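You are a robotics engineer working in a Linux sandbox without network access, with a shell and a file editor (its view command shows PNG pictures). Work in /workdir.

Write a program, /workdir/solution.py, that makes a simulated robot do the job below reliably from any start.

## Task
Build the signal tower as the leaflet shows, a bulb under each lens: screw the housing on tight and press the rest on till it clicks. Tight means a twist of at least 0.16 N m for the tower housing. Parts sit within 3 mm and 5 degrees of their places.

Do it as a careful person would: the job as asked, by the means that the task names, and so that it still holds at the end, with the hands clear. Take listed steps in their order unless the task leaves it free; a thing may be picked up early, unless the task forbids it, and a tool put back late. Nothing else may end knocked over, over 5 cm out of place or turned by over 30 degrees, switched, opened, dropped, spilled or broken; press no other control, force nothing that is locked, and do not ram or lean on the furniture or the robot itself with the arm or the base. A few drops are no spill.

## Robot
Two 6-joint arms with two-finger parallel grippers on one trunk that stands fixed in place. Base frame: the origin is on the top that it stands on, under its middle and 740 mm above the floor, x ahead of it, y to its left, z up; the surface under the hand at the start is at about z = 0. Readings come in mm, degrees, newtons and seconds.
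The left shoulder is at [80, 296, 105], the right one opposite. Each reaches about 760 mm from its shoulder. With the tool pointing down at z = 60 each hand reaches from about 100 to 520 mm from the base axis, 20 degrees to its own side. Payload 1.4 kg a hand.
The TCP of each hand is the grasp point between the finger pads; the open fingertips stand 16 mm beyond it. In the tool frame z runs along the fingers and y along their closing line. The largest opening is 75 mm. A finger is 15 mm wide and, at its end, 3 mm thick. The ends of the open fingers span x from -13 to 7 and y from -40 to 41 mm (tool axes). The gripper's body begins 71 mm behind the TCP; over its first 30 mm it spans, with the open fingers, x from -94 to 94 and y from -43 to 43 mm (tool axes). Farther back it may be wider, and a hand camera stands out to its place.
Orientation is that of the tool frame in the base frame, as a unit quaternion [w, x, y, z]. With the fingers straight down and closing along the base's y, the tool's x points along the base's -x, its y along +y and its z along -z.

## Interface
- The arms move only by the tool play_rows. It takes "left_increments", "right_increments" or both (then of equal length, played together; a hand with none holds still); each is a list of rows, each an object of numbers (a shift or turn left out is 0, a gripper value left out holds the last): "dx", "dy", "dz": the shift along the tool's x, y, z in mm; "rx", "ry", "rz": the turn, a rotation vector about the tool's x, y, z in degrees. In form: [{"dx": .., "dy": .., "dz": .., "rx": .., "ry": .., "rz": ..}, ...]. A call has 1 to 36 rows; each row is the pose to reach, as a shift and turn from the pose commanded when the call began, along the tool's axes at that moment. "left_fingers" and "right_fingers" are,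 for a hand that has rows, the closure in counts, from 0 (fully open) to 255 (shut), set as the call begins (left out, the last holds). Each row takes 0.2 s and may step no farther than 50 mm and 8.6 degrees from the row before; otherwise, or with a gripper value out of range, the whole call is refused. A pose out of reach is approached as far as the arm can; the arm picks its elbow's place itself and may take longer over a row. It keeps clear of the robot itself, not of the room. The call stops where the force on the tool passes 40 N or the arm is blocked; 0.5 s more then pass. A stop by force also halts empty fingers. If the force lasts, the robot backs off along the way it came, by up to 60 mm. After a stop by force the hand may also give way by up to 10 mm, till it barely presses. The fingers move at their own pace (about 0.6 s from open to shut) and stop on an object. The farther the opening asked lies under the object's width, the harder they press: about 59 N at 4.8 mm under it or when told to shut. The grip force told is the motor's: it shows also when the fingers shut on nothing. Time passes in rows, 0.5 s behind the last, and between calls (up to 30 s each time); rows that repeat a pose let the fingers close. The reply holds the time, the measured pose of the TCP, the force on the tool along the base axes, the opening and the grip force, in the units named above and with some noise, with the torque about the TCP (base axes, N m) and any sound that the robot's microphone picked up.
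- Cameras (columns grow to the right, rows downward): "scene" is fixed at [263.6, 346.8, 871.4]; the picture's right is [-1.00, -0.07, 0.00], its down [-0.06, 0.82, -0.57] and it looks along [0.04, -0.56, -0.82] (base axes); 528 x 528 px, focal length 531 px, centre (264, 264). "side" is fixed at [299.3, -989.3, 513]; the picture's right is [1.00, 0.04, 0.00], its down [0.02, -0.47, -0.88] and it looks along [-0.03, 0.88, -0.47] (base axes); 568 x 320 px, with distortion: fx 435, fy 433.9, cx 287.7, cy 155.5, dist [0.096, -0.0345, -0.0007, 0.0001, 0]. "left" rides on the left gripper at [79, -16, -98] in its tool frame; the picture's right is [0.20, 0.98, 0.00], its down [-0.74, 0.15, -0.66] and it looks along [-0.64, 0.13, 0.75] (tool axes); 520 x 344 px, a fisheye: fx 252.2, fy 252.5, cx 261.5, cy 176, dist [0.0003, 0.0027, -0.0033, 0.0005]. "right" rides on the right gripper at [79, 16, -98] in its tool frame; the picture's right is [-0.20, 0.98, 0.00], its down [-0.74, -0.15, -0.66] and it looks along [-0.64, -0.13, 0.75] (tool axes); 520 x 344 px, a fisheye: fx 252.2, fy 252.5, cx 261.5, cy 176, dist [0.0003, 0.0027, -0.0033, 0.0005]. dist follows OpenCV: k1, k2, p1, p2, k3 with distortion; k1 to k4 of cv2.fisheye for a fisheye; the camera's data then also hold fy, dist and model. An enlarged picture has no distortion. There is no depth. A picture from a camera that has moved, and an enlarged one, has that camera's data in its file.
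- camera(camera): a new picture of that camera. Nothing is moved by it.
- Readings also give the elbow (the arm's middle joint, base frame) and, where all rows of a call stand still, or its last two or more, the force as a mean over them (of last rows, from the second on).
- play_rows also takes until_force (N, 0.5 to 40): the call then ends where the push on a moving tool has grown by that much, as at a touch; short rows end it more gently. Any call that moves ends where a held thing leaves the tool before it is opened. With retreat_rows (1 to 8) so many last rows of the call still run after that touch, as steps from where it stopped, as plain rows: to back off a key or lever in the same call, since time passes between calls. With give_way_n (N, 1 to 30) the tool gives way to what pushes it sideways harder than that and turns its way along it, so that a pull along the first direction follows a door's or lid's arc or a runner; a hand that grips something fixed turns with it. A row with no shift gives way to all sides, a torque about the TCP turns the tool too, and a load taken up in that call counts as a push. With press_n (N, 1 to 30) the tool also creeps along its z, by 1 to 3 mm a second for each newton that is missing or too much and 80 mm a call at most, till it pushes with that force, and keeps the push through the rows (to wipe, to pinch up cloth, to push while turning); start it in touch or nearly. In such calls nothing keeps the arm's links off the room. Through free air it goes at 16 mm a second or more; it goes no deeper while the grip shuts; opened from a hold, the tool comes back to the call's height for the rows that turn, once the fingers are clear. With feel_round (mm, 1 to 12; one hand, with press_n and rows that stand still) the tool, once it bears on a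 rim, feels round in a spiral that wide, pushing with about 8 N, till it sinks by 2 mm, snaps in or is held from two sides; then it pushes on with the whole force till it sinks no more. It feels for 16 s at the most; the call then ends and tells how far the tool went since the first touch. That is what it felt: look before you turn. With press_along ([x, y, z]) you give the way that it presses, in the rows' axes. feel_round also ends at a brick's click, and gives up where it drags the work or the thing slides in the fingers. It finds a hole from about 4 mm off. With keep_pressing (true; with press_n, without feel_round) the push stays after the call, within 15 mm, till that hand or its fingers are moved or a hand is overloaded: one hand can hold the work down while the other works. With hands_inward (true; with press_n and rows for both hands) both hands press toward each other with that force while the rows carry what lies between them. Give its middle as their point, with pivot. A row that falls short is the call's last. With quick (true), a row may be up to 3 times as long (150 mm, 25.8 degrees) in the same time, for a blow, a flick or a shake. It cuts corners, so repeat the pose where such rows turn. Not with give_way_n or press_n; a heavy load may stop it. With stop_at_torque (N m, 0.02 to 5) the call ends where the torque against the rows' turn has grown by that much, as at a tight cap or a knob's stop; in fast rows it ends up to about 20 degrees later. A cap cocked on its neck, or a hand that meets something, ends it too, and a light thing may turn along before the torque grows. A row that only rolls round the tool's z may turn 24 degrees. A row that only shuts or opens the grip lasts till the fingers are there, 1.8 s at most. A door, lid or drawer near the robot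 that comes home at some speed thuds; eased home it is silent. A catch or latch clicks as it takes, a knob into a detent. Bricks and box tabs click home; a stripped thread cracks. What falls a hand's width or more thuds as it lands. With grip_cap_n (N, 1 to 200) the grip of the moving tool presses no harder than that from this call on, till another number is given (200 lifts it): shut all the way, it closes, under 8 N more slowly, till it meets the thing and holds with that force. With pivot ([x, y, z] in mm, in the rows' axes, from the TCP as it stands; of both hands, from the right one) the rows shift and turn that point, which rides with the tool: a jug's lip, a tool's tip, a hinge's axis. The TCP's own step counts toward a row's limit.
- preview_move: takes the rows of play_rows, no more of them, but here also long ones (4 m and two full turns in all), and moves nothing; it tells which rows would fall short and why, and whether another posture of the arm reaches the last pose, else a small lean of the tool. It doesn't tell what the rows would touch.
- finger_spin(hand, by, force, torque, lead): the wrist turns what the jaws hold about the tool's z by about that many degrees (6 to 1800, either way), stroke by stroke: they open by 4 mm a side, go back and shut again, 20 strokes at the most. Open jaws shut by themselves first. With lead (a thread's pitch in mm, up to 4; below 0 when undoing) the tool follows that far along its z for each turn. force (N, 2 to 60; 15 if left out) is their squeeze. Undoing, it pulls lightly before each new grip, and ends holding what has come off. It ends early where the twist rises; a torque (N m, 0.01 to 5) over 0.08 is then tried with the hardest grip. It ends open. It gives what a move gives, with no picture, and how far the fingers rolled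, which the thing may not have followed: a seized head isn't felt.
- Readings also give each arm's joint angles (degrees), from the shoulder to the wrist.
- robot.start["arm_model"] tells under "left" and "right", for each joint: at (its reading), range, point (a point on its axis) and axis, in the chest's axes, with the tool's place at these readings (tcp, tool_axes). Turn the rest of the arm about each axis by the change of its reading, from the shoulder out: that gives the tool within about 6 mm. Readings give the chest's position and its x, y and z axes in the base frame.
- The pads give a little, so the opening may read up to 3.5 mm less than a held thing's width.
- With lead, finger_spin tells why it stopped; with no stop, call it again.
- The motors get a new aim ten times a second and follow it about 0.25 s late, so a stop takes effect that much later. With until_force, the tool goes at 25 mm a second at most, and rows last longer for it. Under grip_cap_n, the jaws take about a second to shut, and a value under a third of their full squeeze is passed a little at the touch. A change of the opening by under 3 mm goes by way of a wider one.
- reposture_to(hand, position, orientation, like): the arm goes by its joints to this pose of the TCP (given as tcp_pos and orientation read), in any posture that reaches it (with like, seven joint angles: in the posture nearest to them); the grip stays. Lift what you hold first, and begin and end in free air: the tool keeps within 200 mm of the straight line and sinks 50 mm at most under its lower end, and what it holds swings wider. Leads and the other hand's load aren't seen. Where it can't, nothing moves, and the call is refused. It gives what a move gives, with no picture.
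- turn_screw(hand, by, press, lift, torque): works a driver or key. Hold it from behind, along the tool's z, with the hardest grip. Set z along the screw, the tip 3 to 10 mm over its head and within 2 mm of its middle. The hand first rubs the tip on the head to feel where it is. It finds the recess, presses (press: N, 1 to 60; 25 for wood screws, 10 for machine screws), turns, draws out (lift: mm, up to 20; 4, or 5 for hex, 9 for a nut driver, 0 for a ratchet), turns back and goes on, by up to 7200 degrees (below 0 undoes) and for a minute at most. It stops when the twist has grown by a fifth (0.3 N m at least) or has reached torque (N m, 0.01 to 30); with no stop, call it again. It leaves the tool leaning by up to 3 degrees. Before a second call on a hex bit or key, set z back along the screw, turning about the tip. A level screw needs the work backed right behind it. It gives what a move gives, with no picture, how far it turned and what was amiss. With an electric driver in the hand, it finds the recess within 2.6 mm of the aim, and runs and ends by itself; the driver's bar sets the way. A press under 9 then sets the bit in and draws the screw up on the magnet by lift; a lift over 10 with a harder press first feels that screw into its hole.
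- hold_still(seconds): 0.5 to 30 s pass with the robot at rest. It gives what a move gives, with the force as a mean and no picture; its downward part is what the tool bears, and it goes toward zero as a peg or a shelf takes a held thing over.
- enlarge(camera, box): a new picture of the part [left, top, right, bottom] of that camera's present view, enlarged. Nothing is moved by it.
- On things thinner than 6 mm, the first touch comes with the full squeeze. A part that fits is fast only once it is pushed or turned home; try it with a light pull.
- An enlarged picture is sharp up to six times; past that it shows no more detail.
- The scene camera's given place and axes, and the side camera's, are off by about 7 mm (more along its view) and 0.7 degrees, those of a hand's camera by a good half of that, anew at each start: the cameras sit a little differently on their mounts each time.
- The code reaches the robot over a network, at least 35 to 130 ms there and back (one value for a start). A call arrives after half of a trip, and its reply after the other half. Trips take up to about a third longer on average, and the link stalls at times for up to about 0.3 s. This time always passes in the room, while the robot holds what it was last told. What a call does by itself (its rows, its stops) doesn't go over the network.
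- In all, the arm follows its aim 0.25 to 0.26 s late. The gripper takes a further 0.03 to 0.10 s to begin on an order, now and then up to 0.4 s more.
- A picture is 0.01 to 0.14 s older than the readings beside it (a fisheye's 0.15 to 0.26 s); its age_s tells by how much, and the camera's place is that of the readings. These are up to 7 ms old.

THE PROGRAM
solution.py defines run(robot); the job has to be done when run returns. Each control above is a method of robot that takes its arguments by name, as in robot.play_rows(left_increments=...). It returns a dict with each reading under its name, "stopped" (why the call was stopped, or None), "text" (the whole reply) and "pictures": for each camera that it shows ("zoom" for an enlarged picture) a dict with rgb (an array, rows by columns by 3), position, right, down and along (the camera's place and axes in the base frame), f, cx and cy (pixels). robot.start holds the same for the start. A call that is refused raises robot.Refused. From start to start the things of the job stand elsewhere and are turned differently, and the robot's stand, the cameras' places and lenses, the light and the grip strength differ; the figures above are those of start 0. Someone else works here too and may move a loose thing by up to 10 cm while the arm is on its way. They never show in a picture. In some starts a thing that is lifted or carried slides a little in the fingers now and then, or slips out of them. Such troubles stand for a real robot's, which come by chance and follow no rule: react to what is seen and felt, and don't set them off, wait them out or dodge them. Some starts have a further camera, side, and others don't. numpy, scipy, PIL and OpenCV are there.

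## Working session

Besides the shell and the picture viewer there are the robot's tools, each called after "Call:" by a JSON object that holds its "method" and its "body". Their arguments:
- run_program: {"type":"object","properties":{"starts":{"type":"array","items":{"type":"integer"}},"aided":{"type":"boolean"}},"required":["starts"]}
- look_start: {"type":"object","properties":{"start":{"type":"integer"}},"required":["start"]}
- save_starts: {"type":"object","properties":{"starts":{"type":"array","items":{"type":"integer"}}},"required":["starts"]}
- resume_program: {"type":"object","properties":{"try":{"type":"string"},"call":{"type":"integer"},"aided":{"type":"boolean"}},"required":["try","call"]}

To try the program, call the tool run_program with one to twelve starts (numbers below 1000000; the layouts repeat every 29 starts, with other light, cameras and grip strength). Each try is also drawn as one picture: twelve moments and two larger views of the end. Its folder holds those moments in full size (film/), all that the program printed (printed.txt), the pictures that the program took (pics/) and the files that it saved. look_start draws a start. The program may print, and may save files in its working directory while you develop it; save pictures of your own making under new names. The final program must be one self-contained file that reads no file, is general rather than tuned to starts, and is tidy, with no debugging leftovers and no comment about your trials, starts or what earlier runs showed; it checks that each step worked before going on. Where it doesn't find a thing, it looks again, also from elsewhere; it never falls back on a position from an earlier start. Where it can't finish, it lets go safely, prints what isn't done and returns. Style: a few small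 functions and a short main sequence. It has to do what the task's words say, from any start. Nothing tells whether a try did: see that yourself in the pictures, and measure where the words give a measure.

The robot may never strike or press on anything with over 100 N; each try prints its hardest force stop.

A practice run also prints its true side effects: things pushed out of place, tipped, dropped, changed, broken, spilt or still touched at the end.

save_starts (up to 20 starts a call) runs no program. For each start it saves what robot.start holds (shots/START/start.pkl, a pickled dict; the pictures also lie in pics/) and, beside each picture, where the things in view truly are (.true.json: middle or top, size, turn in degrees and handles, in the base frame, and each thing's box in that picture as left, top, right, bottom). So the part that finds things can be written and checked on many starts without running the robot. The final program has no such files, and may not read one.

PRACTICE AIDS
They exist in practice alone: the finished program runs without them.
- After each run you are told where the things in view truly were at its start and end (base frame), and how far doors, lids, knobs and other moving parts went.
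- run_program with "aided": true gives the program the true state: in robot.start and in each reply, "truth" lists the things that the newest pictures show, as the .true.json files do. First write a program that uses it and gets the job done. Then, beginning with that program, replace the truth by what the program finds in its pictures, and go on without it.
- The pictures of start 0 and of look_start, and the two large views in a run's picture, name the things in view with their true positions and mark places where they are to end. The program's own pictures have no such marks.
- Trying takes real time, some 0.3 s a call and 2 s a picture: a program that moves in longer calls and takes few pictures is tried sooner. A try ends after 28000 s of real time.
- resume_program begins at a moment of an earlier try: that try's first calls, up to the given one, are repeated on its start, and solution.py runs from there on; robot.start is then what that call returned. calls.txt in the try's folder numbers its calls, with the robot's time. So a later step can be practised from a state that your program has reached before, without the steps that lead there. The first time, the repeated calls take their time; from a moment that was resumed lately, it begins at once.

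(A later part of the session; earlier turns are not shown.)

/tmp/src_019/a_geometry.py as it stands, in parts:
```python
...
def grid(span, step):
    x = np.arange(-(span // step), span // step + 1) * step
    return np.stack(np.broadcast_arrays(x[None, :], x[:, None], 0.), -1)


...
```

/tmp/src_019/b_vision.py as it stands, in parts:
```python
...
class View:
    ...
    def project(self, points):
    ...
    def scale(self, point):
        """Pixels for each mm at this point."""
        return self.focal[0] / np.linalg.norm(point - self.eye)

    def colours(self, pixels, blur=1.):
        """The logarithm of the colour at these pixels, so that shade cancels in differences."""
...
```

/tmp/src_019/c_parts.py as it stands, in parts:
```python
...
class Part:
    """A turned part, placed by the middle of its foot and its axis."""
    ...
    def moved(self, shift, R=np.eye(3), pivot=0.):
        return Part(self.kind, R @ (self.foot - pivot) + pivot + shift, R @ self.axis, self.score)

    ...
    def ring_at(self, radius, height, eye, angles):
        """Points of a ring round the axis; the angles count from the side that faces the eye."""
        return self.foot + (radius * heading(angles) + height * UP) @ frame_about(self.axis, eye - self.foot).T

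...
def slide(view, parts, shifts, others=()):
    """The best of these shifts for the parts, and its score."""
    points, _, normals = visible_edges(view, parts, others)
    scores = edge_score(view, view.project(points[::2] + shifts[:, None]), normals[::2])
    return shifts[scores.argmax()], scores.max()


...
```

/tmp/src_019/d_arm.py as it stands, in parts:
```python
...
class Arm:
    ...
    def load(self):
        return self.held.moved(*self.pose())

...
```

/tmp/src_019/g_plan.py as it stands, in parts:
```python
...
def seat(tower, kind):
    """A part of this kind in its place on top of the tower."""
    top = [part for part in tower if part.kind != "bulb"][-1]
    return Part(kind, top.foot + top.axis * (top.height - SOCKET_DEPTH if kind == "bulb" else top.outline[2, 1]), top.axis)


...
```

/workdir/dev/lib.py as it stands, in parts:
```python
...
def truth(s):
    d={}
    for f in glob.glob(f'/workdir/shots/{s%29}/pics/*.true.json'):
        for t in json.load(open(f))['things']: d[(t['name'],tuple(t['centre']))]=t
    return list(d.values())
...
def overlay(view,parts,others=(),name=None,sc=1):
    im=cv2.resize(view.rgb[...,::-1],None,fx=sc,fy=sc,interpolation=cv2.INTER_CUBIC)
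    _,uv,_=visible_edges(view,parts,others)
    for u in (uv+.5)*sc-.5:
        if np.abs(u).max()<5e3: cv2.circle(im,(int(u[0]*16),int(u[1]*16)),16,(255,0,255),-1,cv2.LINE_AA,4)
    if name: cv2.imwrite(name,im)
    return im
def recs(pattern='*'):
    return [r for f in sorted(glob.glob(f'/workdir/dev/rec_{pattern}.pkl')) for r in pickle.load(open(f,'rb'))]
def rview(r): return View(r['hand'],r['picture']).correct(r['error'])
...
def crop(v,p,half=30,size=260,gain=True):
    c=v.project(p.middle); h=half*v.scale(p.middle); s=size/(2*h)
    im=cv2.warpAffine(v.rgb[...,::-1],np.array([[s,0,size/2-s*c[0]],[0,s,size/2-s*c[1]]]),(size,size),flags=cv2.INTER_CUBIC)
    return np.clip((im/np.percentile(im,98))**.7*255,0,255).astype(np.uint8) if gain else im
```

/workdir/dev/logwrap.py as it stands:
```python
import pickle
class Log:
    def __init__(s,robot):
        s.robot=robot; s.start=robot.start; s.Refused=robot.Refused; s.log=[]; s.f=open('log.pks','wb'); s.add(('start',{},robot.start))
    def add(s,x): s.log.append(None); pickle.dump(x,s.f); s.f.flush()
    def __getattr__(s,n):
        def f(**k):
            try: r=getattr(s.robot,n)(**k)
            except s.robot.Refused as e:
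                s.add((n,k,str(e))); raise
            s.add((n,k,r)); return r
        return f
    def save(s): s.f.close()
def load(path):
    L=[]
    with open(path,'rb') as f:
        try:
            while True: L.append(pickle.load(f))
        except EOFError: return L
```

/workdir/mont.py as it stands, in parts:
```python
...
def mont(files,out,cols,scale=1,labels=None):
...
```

```bash
cd /workdir; ls; ls runs | tail -20; ls dev; cat dev/t21.py; cat mont.py; cat runs/019_start8/out.txt | head -150
```

```text
dev
lay.py
mont.py
pics
runs
shots
solution.py
src
start0
v
009_start9
010_start14
011_start14
012_start14
013_start14
014_start14
015_start14
016_start14
016_start2
017_start14
018_start14
019_start0
019_start1
019_start2
019_start3
019_start4
019_start6
019_start7
019_start8
020_start3
__pycache__
brief.sh
cam.py
devrun.py
fit.py
kin.py
lib.py
logwrap.py
mv.py
o1.txt
o2.txt
obs14.pkl
obs17.pkl
obs18.pkl
obs23.pkl
pose14.pkl
pose17.pkl
pose18.pkl
pose23.pkl
rec.py
rec_019_start0.pkl
rec_019_start2.pkl
rec_019_start3.pkl
rec_019_start4.pkl
rec_019_start6.pkl
rec_019_start7.pkl
rec_019_start8.pkl
t1.py
t10.py
t11.py
t12.py
t13.py
t14.py
t15.py
t16.py
t17.py
t18.py
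t19.py
t2.py
t20.py
t21.py
t3.py
t4.py
t5.py
t6.py
t7.py
t8.py
t9.py
from lib import *
R=recs(); cur=None
for r in R:
    if r['what']=='sight':
        if cur: print(cur)
        cur=None; continue
    p=Part(*r['after']).moved(*r['pose']); t=rtruth(r,p); tcp,Rm=r['pose']
    if t is None: continue
    loc=(np.array(t['centre'])-tcp)@Rm
    if cur is None: cur=f"{r['run'][-1]}:{r['i']} {p.kind[:4]}"; l0=loc
    tilt=np.degrees(np.arccos(-Rm[2,2]))
    d=loc-l0
    cur+=f" | {d[0]:.0f},{d[2]:.0f} {tilt:.0f}/{t['tilt']}"+('*' if 'press_n' in r['prev'][1] else '')
import sys,cv2,numpy as np
def mont(files,out,cols,scale=1,labels=None):
    ims=[]
    for i,f in enumerate(files):
        im=cv2.imread(f) if isinstance(f,str) else f
        if scale!=1: im=cv2.resize(im,None,fx=scale,fy=scale,interpolation=cv2.INTER_CUBIC if scale>1 else cv2.INTER_AREA)
        im=np.ascontiguousarray(im)
        lab=labels[i] if labels else (f[-30:] if isinstance(f,str) else str(i))
        cv2.putText(im,str(lab),(3,14),0,0.45,(0,255,255),1)
        ims.append(im)
    h=max(i.shape[0] for i in ims);w=max(i.shape[1] for i in ims)
    rows=(len(ims)+cols-1)//cols
    M=np.zeros((rows*h,cols*w,3),np.uint8)
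    for k,im in enumerate(ims):
        M[k//cols*h:k//cols*h+im.shape[0],k%cols*w:k%cols*w+im.shape[1]]=im
    cv2.imwrite(out,M)
if __name__=='__main__':
    mont(sys.argv[4:],sys.argv[1],int(sys.argv[2]),float(sys.argv[3]))
leaflet 13.01833958414371 [536.   129.    -2.26]
leaflet 31.65129622348683 [531.   136.    -2.26]
map base(349,212|0.76) red(359,530|0.91) gree(542,289|0.88) blue(176,51|0.92) cap(644,471|0.86) oran(424,224|0.85) bulb(539,500|0.79) hous(181,234|0.77) buzz(347,300|0.78) bulb(491,340|0.75) bulb(232,324|0.82) bulb(446,305|0.73)
survey time 205 rack 62
checkpoint 00 call 16
== housing t 207 call 16
take housing [180.82 234.23   0.  ] left 15 -5.7
  sight housing [ 0.36  0.09 -0.44] 0.73
  sight housing [ 0.29  0.19 -0.18] 0.74
  held [ 4.81  0.93 28.88] [-0.27 -0.   -0.96] 0.7 48.9
  held [ 4.35  0.96 29.12] [-0.27 -0.   -0.96] 0.78 48.9
  tower [3.51 0.34 1.75] [0.   0.01 1.  ] 0.62
  held [ 4.89  0.77 28.8 ] [-0.27 -0.   -0.96] 0.76 48.9
  tower [-0.73 -0.53  0.82] [0.01 0.   1.  ] 0.85
  miss [-0.99 -0.09  0.76] 0.4
  pressed  [1.0, 1.2, 10.6] [ 1.01 -1.36  2.81]
  held [ 5.21  0.66 28.94] [-0.27 -0.   -0.96] 0.76 48.9
  tower [-1.4  -1.   -0.27] [ 0.01 -0.    1.  ] 0.9
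  stuck housing [ 2.   -0.35  2.85] 31
checkpoint 01 call 33
tighten left 19 0.0
  sight base [-0.08 -1.14  0.1 ] 0.86
  stroke 179 False [0.08, 1.23, 0.03] [5.8, -2.9, 4.5] [351.54 208.95   6.97]
  stroke 179 False [-0.21, 1.3, 0.02] [7.2, -1.8, 5.5] [350.72 207.4    7.29]
  stroke 179 False [-0.08, 1.21, 0.07] [6.2, -1.0, 6.0] [350.82 207.81   7.5 ]
  stroke 180 False [-0.16, 1.32, 0.28] [6.1, -1.6, 2.5] [351.08 207.51   6.7 ]
  stroke 1 True [-0.01, 0.41, -0.14] [2.8, -0.3, 1.6] [351.48 212.98   8.17]
  stroke 1 True [-0.02, 0.12, -0.07] [1.5, -1.0, 0.5] [351.29 211.74   7.9 ]
  sight housing [ 0.61 -1.82  0.03] 0.81
  sight base [ 0.09 -0.84 -0.84] 0.89
  gap 0.8625341130129396
checkpoint 01t call 64
== bulb t 400 call 64
take bulb [445.54 305.88   0.  ] left 22 -5.5
  sight bulb [ 1.62 -2.05 -0.52] 0.78
  sight bulb [ 2.08 -1.87 -1.27] 0.73
  held [ 3.56  0.58 28.59] [-0.36  0.   -0.93] 0.66 15.6
  held [ 3.99  0.69 28.54] [-0.36  0.01 -0.93] 0.66 15.6
  tower [ 0.87 -0.59 -1.18] [ 0. -0.  1.] 0.73
  held [ 3.91  0.42 28.67] [-0.37  0.01 -0.93] 0.62 15.6
  tower [-1.46 -0.83  0.  ] [ 0.03 -0.01  1.  ] 0.78
  miss [-0.63 -0.51  1.4 ] 0.6
  pressed heard: snap [-2.1, -0.2, 11.3] [ 2.1  -0.85 -2.73]
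  held [ 5.32  0.65 27.36] [-0.38  0.01 -0.93] 0.69 15.6
  tower [ 0.18 -0.1  -1.56] [ 0.01 -0.    1.  ] 0.72
  snapped bulb [-0.06 -0.18 -0.47] 79
checkpoint 02 call 81
== blue t 461 call 81
take blue [175.71  50.86   0.  ] left 22 -3.4
  sight blue [-1.81  1.61  1.1 ] 0.84
  sight blue [-1.3   0.02  0.95] 0.81
  held [ 8.01 -0.3  27.88] [-0.38  0.01 -0.93] 0.79 48.6
  held [ 7.66  0.04 27.38] [-0.38  0.01 -0.92] 0.82 48.6
  tower [ 0.1  -1.57 -0.54] [-0.  0.  1.] 0.69
  held [ 8.15  0.55 27.02] [-0.38  0.01 -0.92] 0.75 48.6
  tower [-0.39 -0.88  0.92] [-0.01  0.01  1.  ] 0.81
  miss [-0.77 -0.12  3.36] 0.1
  held [ 7.95  0.53 27.14] [-0.38  0.01 -0.92] 0.76 48.6
  tower [ 0.15 -0.63  0.66] [-0.  0.  1.] 0.83
  miss [-0.89 -0.16  1.64] 0.2
  pressed heard: snap [-1.1, 1.8, 10.7] [ 1.35 -0.41 -1.66]
  held [ 8.55  0.37 26.98] [-0.4   0.   -0.92] 0.77 48.6
  tower [-1.01 -0.28  0.67] [ 0.01 -0.    1.  ] 0.87
  snapped blue [ 1.73 -0.07 -2.42] 97
checkpoint 03 call 99
== bulb t 535 call 99
take bulb [232.42 323.68   0.  ] left 22 -3.8
  sight bulb [-2.54 -0.1   0.23] 0.75
  sight bulb [ 0.72 -0.09 -0.52] 0.78
  held [ 9.83  0.23 22.25] [-0.29 -0.01 -0.96] 0.56 15.3
  held [ 8.32  0.47 28.89] [-0.38 -0.   -0.92] 0.63 15.3
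  tower [ 1.04 -0.66 -0.21] [0. 0. 1.] 0.82
  held [ 7.54  0.53 30.03] [-0.38  0.   -0.93] 0.65 15.3
  tower [ 0.42  0.26 -0.18] [ 0. -0.  1.] 0.83
  miss [-1.06  0.2   1.47] 0.3
  pressed heard: snap [-2.2, 0.9, 5.1] [ 1.78 -0.34 -2.33]
  held [ 7.    0.56 30.01] [-0.38  0.01 -0.93] 0.68 15.3
  tower [ 0.83  0.16 -1.23] [ 0.01 -0.    1.  ] 0.85
  snapped bulb [ 1.14 -0.58 -0.87] 112
checkpoint 04 call 114
== green t 592 call 114
take green [542.32 289.34   0.  ] left 28 -3.1
  sight green [ 3.09 -2.91 -3.44] 0.85
  sight green [ 2.67 -0.55 -0.57] 0.7
  held [ 8.67  0.92 26.97] [-0.47 -0.   -0.88] 0.73 48.9
  held [ 8.95  0.63 27.06] [-0.48 -0.   -0.88] 0.77 48.9
  tower [ 0.12 -0.02 -0.66] [-0. -0.  1.] 0.73
  held [ 9.11  0.41 26.78] [-0.48 -0.   -0.88] 0.79 48.9
  tower [ 0.3   0.53 -0.39] [ 0. -0.  1.] 0.85
  miss [ 2.55  1.44 -0.11] 0.2
  held [ 8.8   0.62 26.93] [-0.47 -0.   -0.88] 0.8 48.9
  tower [ 0.77  0.74 -0.31] [ 0. -0.  1.] 0.85
  miss [0.77 0.33 0.05] 0.2
  pressed heard: snap [-3.6, 0.8, 8.3] [ 1.4  -0.37 -1.18]
  held [ 9.51  0.85 26.28] [-0.49 -0.01 -0.87] 0.78 48.9
  tower [-0.15  0.25 -0.02] [ 0.01 -0.01  1.  ] 0.83
  snapped green [ 0.76 -0.09 -0.94] 131
checkpoint 05 call 133
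== bulb t 660 call 133
take bulb [492.03 339.08   0.  ] left 28 -4.1
  sight bulb [ 2.31 -0.06 -0.25] 0.71
  sight bulb [-1.38  0.85  0.1 ] 0.66
  held [ 5.55  0.36 29.94] [-0.46  0.   -0.89] 0.73 15.6
  held [ 5.89  0.54 30.06] [-0.47  0.01 -0.88] 0.72 15.6
  tower [ 0.79  1.27 -0.25] [-0. -0.  1.] 0.81
  held [ 5.66  0.97 30.37] [-0.47  0.   -0.88] 0.71 15.6
  tower [ 0.68  1.05 -0.49] [0. 0. 1.] 0.81
  miss [-1.06 -0.34 -0.93] 0.2
  pressed heard: snap [-2.0, -0.2, 9.9] [ 3.27  1.03 -2.43]
  held [ 5.8   0.61 30.11] [-0.48  0.01 -0.88] 0.66 15.6
  tower [ 0.73  1.29 -0.99] [ 0. -0.  1.] 0.83
  snapped bulb [ 2.   -0.48 -1.29] 148
checkpoint 06 call 150
== orange t 713 call 150
take orange [425.18 223.12   0.  ] left 15 -8.2
  sight orange [-0.6  -0.27 -0.09] 0.82
  sight orange [0.77 0.   0.04] 0.81
  held [ 4.86  0.26 28.65] [-0.26  0.   -0.96] 0.83 48.9
  held [ 4.99  0.67 28.88] [-0.27  0.   -0.96] 0.73 48.9
  tower [ 0.53  0.11 -0.44] [0.   0.01 1.  ] 0.77
  held [ 5.19  0.48 28.69] [-0.27 -0.   -0.96] 0.76 48.9
  tower [0.75 0.19 0.38] [-0.  0.  1.] 0.9
  miss [0.68 0.91 2.11] 0.3
  pressed heard: snap [0.1, 0.9, 6.7] [ 0.49 -0.42 -0.09]
  held [ 4.91  0.52 28.98] [-0.27 -0.   -0.96] 0.73 48.9
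  tower [ 0.93 -0.54 -0.06] [ 0.01 -0.    1.  ] 0.88
  snapped orange [-0.09  0.04 -0.23] 165
checkpoint 07 call 167
== bulb t 783 call 167
take bulb [540.04 499.35   0.  ] left 28 -3.1
  sight bulb [2.82 1.33 0.61] 0.76
  sight bulb [ 1.77  0.74 -0.08] 0.74
  held [ 8.14  1.45 26.  ] [-0.44 -0.01 -0.9 ] 0.72 15.6
  held [ 7.42  1.07 28.08] [-0.47  0.   -0.88] 0.73 15.6
  tower [0.36 0.88 0.11] [0. 0. 1.] 0.83
  held [ 7.02  0.96 28.19] [-0.47 -0.01 -0.88] 0.71 15.6
  tower [ 0.01 -0.65 -0.47] [0.01 0.   1.  ] 0.81
  miss [ 0.62 -0.4  -0.92] 0.6
  pressed heard: snap [-1.9, 0.3, 10.8] [ 3.24 -0.44 -2.67]
  held [ 8.45  0.56 26.47] [-0.49 -0.   -0.87] 0.68 15.6
  tower [ 0.05  0.   -1.16] [0.01 0.   1.  ] 0.81
  snapped bulb [ 0.77 -0.14 -0.71] 184
checkpoint 08 call 186
== red t 846 call 186
take red [358.73 529.42   0.  ] left 28 -3.1
  sight red [ 0.14  0.02 -0.24] 0.83
  sight red [0.15 1.45 0.16] 0.81
  held [ 7.49  0.9  28.18] [-0.46  0.   -0.89] 0.79 48.9
  held [ 8.28  0.24 27.42] [-0.47  0.01 -0.88] 0.69 48.9
  tower [ 0.15  0.4  -0.74] [0. 0. 1.] 0.77
```

View /workdir/start0/pics/000_scene.png

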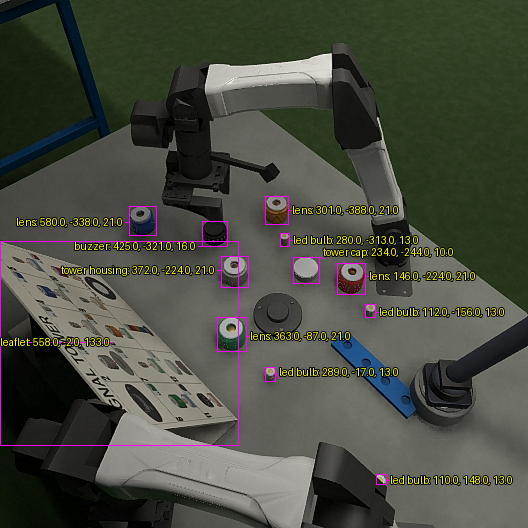

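```bash
cd /workdir/dev; cat > t22.py <<'E'
from lib import *
R=[r for r in recs() if r['what']=='held' and r['before'][0]=='bulb']
print(len(R))
ims=[];lab=[]
for r in R[::max(len(R)//12,1)][:12]:
    v=rview(r); p=Part(*r['after']).moved(*r['pose'])
    ims.append(crop(v,p,26,390)); lab.append(f"{r['run'][-1]}:{r['i']} {v.rgb.shape} {v.scale(p.middle):.1f}")
mont(ims,'/workdir/v/a.png',4,1,lab)
E
python3 t22.py
```

```text
146
```

View /workdir/v/a.png

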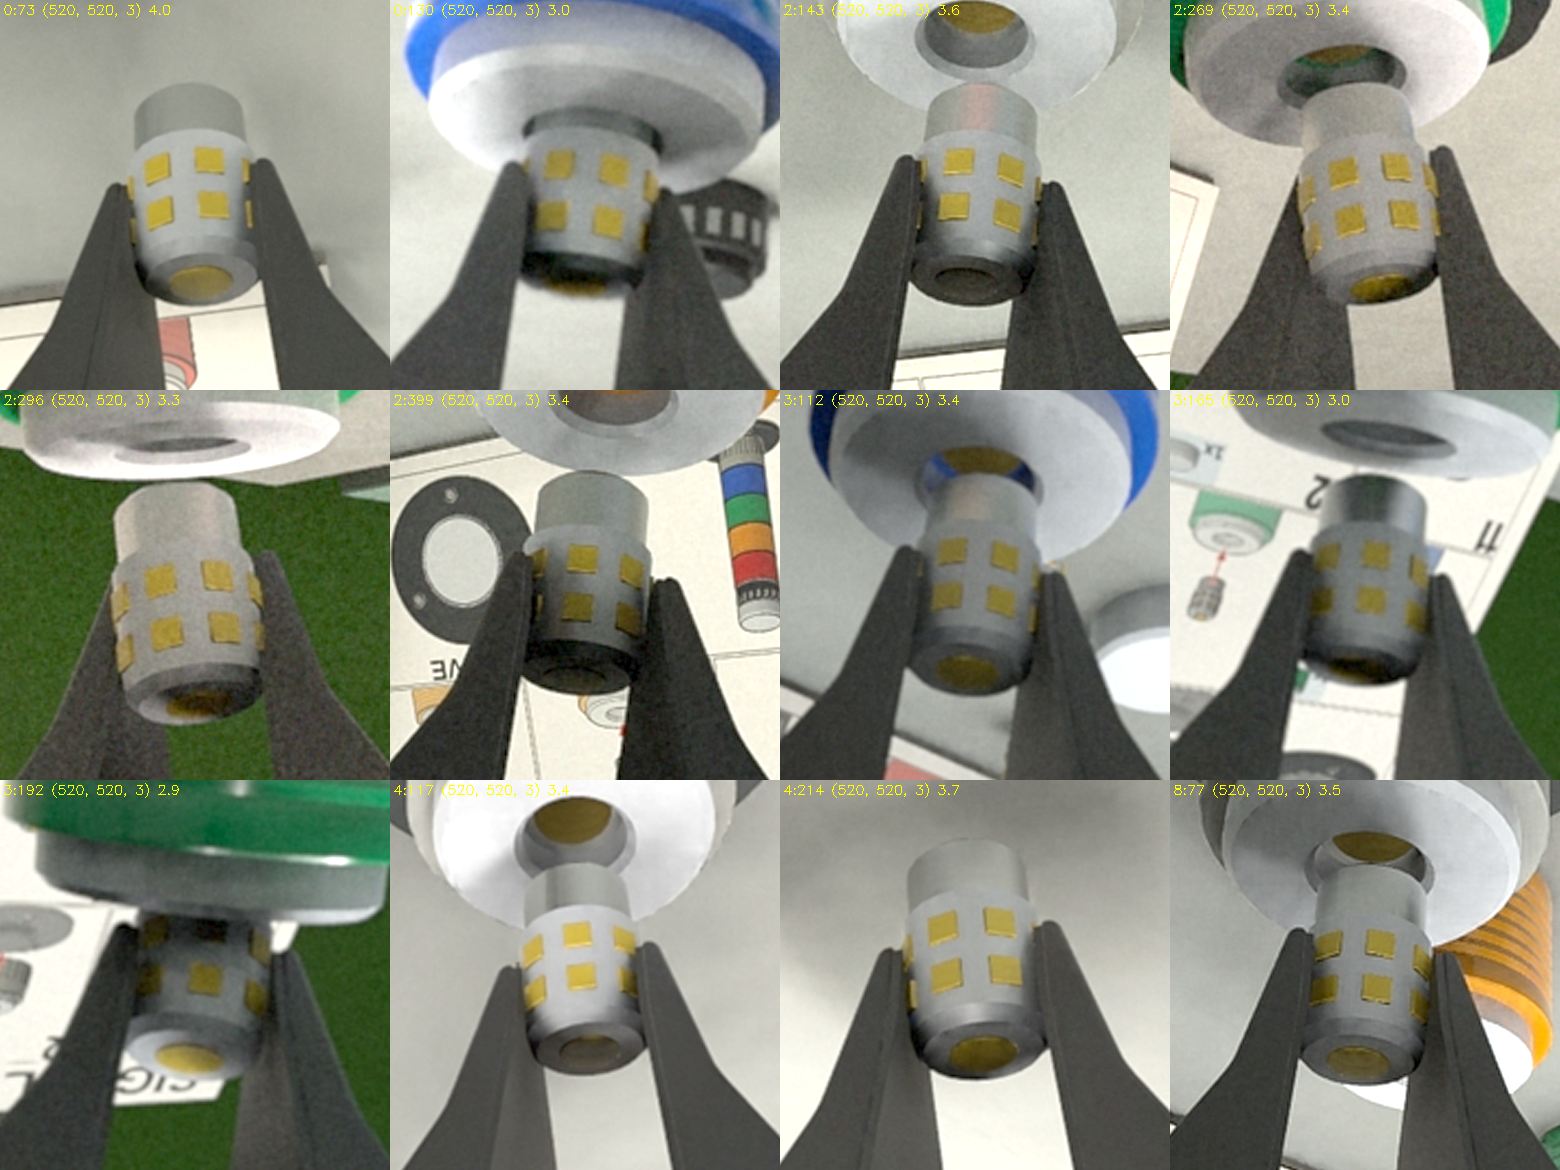

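```bash
cd /workdir/dev; cat > t23.py <<'E'
from lib import *
print({t['name']:(t.get('size'),) for t in truth(0)})
R=[r for r in recs() if r['before'][0]=='bulb']
zs=np.arange(-2,28,.1); an=np.radians(np.arange(-75,76,1.))
ims=[];prof=[]
for r in R:
    v=rview(r)
    if r['what']=='held':
        if r['run'][-1] not in '8': continue
        p=Part(*r['after']).moved(*r['pose'])
    else:
        p=Part(*r['before']); sh=slide(v,[p],grid(r['span'],r['span']/10).reshape(-1,3))[0]; (p,),s=fit(v,[p.moved(sh)],20,3)
        if s<.7: continue
    pts=np.array([p.ring_at(8.25,z,v.eye,an) for z in zs])
    c=v.colours(v.project(pts),.5)
    y=(c[...,0]+c[...,1])/2-c[...,2]
    prof.append(np.clip(y-np.median(y),0,1)[:,30:-30].mean(1))
    ims.append(np.clip(np.exp(c[::-1,:,::-1])-12,0,255).astype(np.uint8))
print(len(ims))
mont(ims[:30],'/workdir/v/a.png',10,1)
P=np.array(prof); m=np.median(P/P.max(1,keepdims=True),0)
for z,x in zip(zs[::3],m[::3]): print(f"{z:.1f} {x:.2f}",end='; ')
E
python3 t23.py
```

```text
{'tower housing': ([50.0, 50.0, 41.0],), 'led bulb': ([17.0, 17.0, 26.0],), 'lens': ([50.0, 50.0, 41.0],), 'buzzer': ([50.0, 50.0, 31.0],), 'tower cap': ([50.0, 50.0, 19.0],), 'leaflet': ([420.0, 193.0, 265.0],)}
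52
-2.0 0.00; -1.7 0.00; -1.4 0.00; -1.1 0.00; -0.8 0.00; -0.5 0.00; -0.2 0.00; 0.1 0.00; 0.4 0.00; 0.7 0.00; 1.0 0.01; 1.3 0.01; 1.6 0.01; 1.9 0.01; 2.2 0.01; 2.5 0.01; 2.8 0.01; 3.1 0.01; 3.4 0.01; 3.7 0.01; 4.0 0.01; 4.3 0.01; 4.6 0.01; 4.9 0.01; 5.2 0.01; 5.5 0.01; 5.8 0.01; 6.1 0.01; 6.4 0.01; 6.7 0.01; 7.0 0.01; 7.3 0.01; 7.6 0.01; 7.9 0.01; 8.2 0.00; 8.5 0.00; 8.8 0.00; 9.1 0.00; 9.4 0.00; 9.7 0.00; 10.0 0.00; 10.3 0.00; 10.6 0.01; 10.9 0.09; 11.2 0.22; 11.5 0.47; 11.8 0.70; 12.1 0.84; 12.4 0.92; 12.7 0.95; 13.0 0.96; 13.3 0.96; 13.6 0.97; 13.9 0.97; 14.2 0.98; 14.5 0.90; 14.8 0.77; 15.1 0.59; 15.4 0.31; 15.7 0.09; 16.0 0.01; 16.3 0.00; 16.6 0.00; 16.9 0.00; 17.2 0.00; 17.5 0.04; 17.8 0.21; 18.1 0.46; 18.4 0.68; 18.7 0.86; 19.0 0.95; 19.3 0.96; 19.6 0.97; 19.9 0.97; 20.2 0.98; 20.5 0.98; 20.8 0.97; 21.1 0.94; 21.4 0.75; 21.7 0.58; 22.0 0.34; 22.3 0.10; 22.6 0.01; 22.9 0.00; 23.2 0.00; 23.5 0.00; 23.8 0.00; 24.1 0.00; 24.4 0.00; 24.7 0.00; 25.0 0.00; 25.3 0.00; 25.6 0.00; 25.9 0.00; 26.2 0.00; 26.5 0.00; 26.8 0.00; 27.1 0.00; 27.4 0.00; 27.7 0.00; 
```

View /workdir/v/a.png

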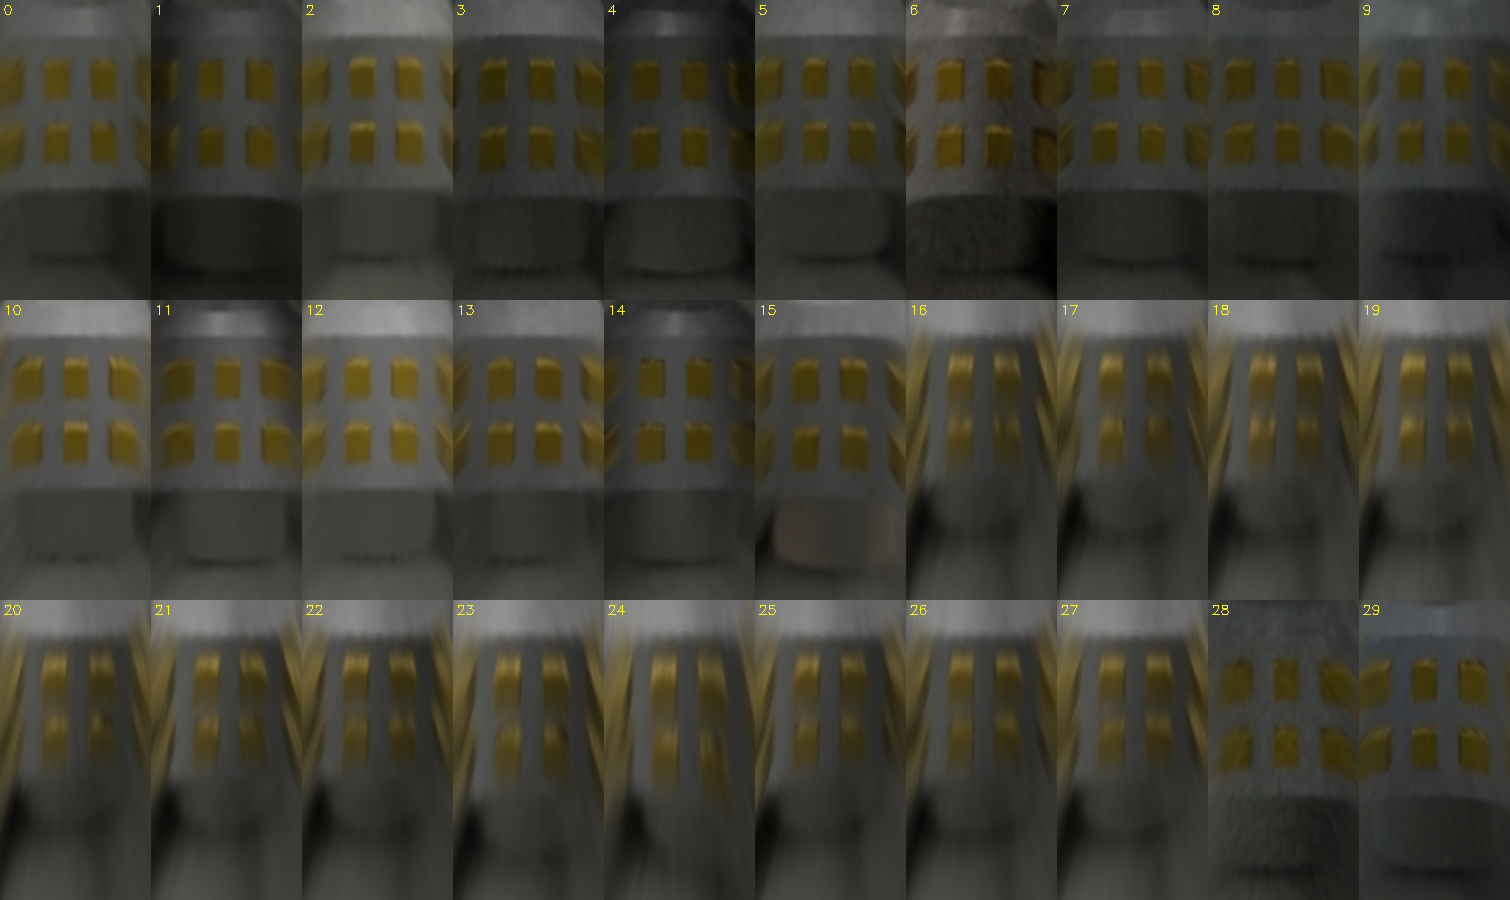

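```bash
cd /workdir/dev; cat > t24.py <<'E'
from lib import *
R=[r for r in recs() if r['what']=='held' and r['others']]
ims=[];lab=[];seen={}
for r in R:
    k=(r['before'][0],r['others'][-1][0])
    if r['run'][-1] not in '28' or 'press_n' not in r['prev'][1]: continue
    if k[0] not in ('housing','blue','cap','buzzer') : continue
    if seen.get((k,r['run'])): continue
    seen[k,r['run']]=1
    v=rview(r); p=Part(*r['after']).moved(*r['pose'])
    top=[Part(*o) for o in r['others']]
    sh=slide(v,top,grid(3,.5).reshape(-1,3),[p])[0]
    s,sc=fit(v,[t.moved(sh) for t in top],3,1,[p])
    im=overlay(v,[p]+s,sc=1)
    ims.append(im); lab.append(f"{r['run'][-1]}:{r['i']}")
mont(ims[:6],'/workdir/v/a.png',3,1,lab)
E
python3 t24.py
```

```text
(no output)
```

View /workdir/v/a.png

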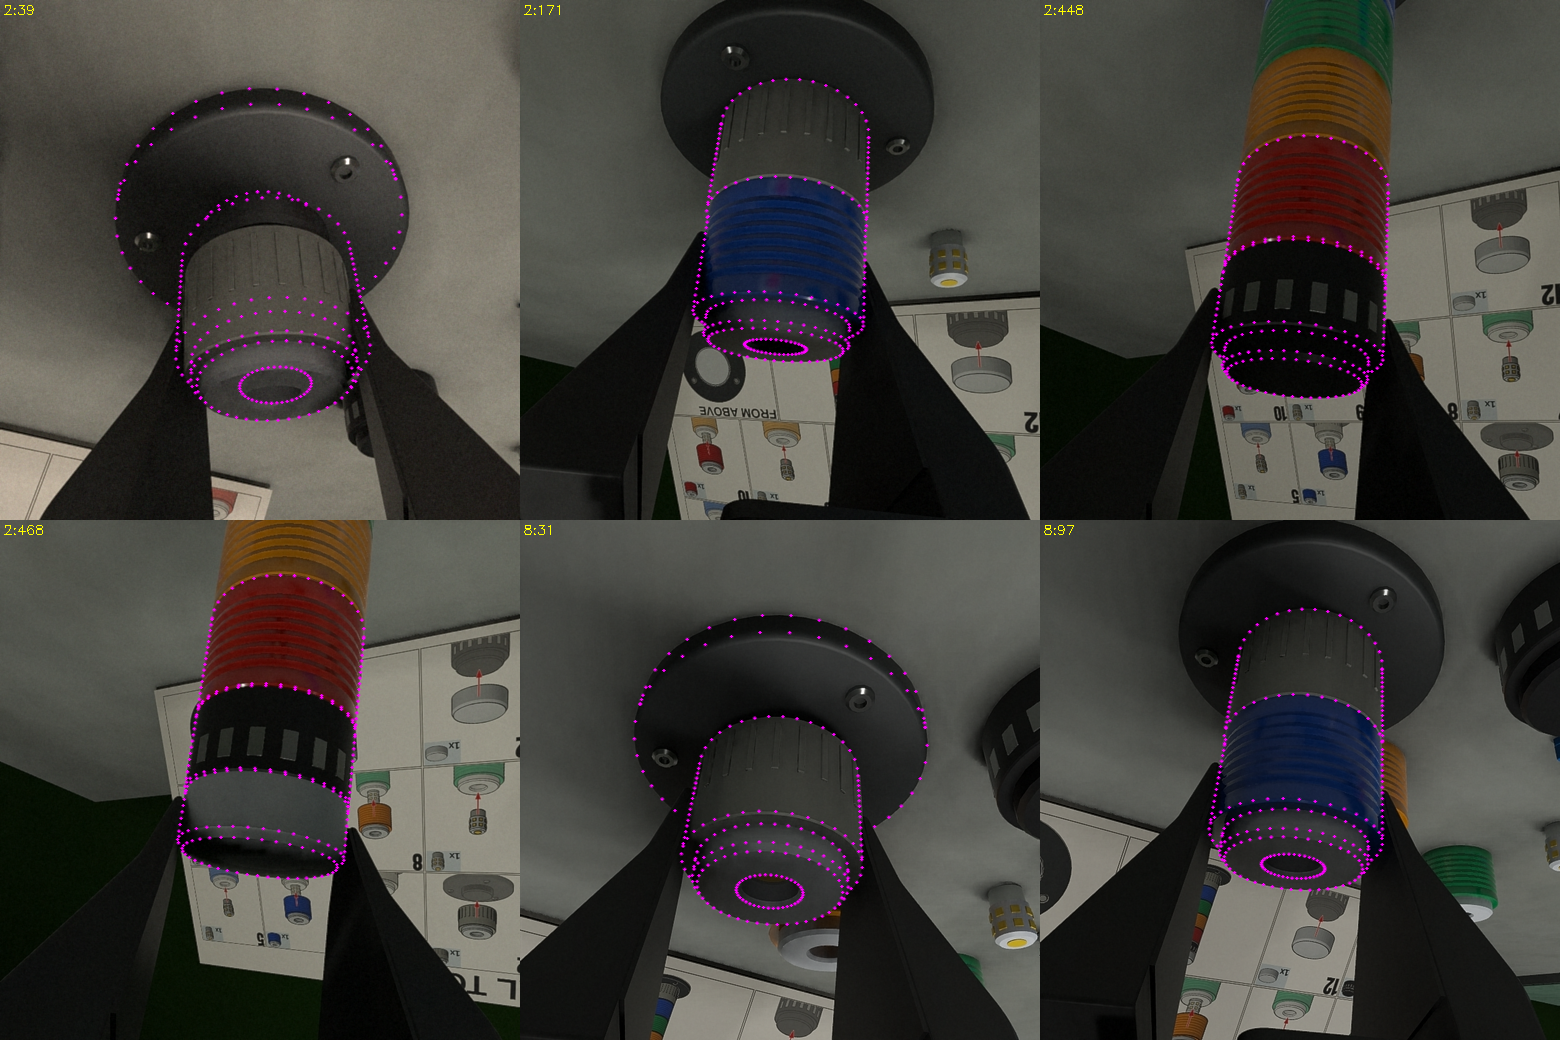

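```bash
cd /workdir/dev; cat > t25.py <<'E'
from lib import *
# bodies for the shape adjustment
obs=[]
for r in recs():
    v=rview(r)
    if r['what']=='sight':
        p=Part(*r['before']); o=[Part(*x) for x in r['others']]; first=None
        sh=slide(v,[p],grid(r['span'],r['span']/10).reshape(-1,3),o)[0]; (p,),s=fit(v,[p.moved(sh)],20,3,o)
        if s>.68 and not o: obs.append((r,[p],o,'table'))
        continue
    top=[Part(*o) for o in r['others']]
    if not top: continue
    p=Part(*r['after']).moved(*r['pose'])
    sh=slide(v,top,grid(6,1).reshape(-1,3),[p])[0]
    s,sc=fit(v,[t.moved(sh) for t in top],3,1,[p])
    if sc<.65: continue
    if 'snap' in r['heard'] and 'press_n' in r['prev'][1]:
        b,sc=fit(v,s+[seat(s,p.kind)],3,2); obs.append((r,b,[],'seated'))
    elif p.kind=='housing' and 'press_n' in r['prev'][1]:
        b,sc=fit(v,s+[seat(s,p.kind).moved(4*UP)],3,2); obs.append((r,b,[],'seated'))
    else:
        obs.append((r,s,[p],'tower'))
    if obs[-1][3]=='seated': print(r['run'],r['i'],p.kind,round(sc,2))
pickle.dump([(r,[(p.kind,p.foot,p.axis) for p in b],[(p.kind,p.foot,p.axis) for p in o],w) for r,b,o,w in obs],open('ba.pkl','wb'))
print(Counter((w,b[-1].kind) for r,b,o,w in obs))
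E
time python3 t25.py
```

```text
019_start0 34 housing 0.75
019_start0 83 bulb 0.7
019_start0 106 blue 0.56
019_start0 130 bulb 0.71
019_start0 147 green 0.79
019_start2 39 housing 0.36
019_start2 41 housing 0.4
019_start2 103 housing 0.75
019_start2 150 bulb 0.69
019_start2 171 blue 0.54
019_start2 189 bulb 0.74
019_start2 212 green 0.79
019_start2 363 bulb 0.72
019_start2 386 orange 0.8
019_start2 405 bulb 0.74
019_start2 428 red 0.77
019_start2 448 buzzer 0.72
019_start2 470 cap 0.77
019_start3 32 housing 0.77
019_start3 82 bulb 0.64
019_start3 98 blue 0.62
019_start3 116 bulb 0.78
019_start3 134 green 0.76
019_start3 215 bulb 0.74
019_start3 230 orange 0.77
019_start3 248 bulb 0.72
019_start4 76 housing 0.76
019_start4 144 bulb 0.7
019_start4 161 blue 0.75
019_start4 177 bulb 0.79
019_start4 196 green 0.77
019_start4 221 bulb 0.76
019_start4 238 orange 0.8
019_start6 64 housing 0.74
019_start7 38 housing 0.75
019_start8 31 housing 0.75
019_start8 79 bulb 0.72
019_start8 97 blue 0.8
019_start8 112 bulb 0.77
019_start8 131 green 0.78
019_start8 148 bulb 0.75
019_start8 165 orange 0.77
019_start8 184 bulb 0.75
019_start8 203 red 0.77
019_start8 224 buzzer 0.74
019_start8 266 cap 0.77
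Counter({('tower', 'green'): 47, ('tower', 'bulb'): 46, ('table', 'bulb'): 38, ('tower', 'housing'): 21, ('table', 'housing'): 18, ('seated', 'bulb'): 17, ('tower', 'blue'): 15, ('tower', 'base'): 12, ('table', 'blue'): 10, ('table', 'green'): 10, ('seated', 'housing'): 9, ('tower', 'buzzer'): 9, ('tower', 'orange'): 8, ('table', 'orange'): 7, ('tower', 'red'): 7, ('seated', 'blue'): 5, ('seated', 'green'): 5, ('seated', 'orange'): 4, ('table', 'red'): 4, ('table', 'buzzer'): 4, ('table', 'cap'): 4, ('seated', 'red'): 2, ('seated', 'buzzer'): 2, ('seated', 'cap'): 2})
real	0m28.267s
user	0m25.919s
sys	0m2.426s
```

```bash
cd /workdir/dev; cat > t26.py <<'E'
from lib import *
O=pickle.load(open('ba.pkl','rb'))
ims=[];lab=[]
for r,b,o,w in O:
    if w=='seated' and b[-1][0]=='blue' or (w=='table' and b[0][0] in('housing','cap','buzzer') and len(ims)<12 and r['span']==8 and r['run'][-1] in '28'):
        v=rview(r); v.rgb=np.clip((v.rgb/np.percentile(v.rgb,97))**.6*255,0,255).astype(np.uint8)
        ims.append(overlay(v,[Part(*x) for x in b],sc=1)[60:460,60:460]); lab.append(f"{r['run'][-1]}:{r['i']}")
mont(ims[:12],'/workdir/v/a.png',4,1,lab)
E
python3 t26.py
```

```text
(no output)
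```

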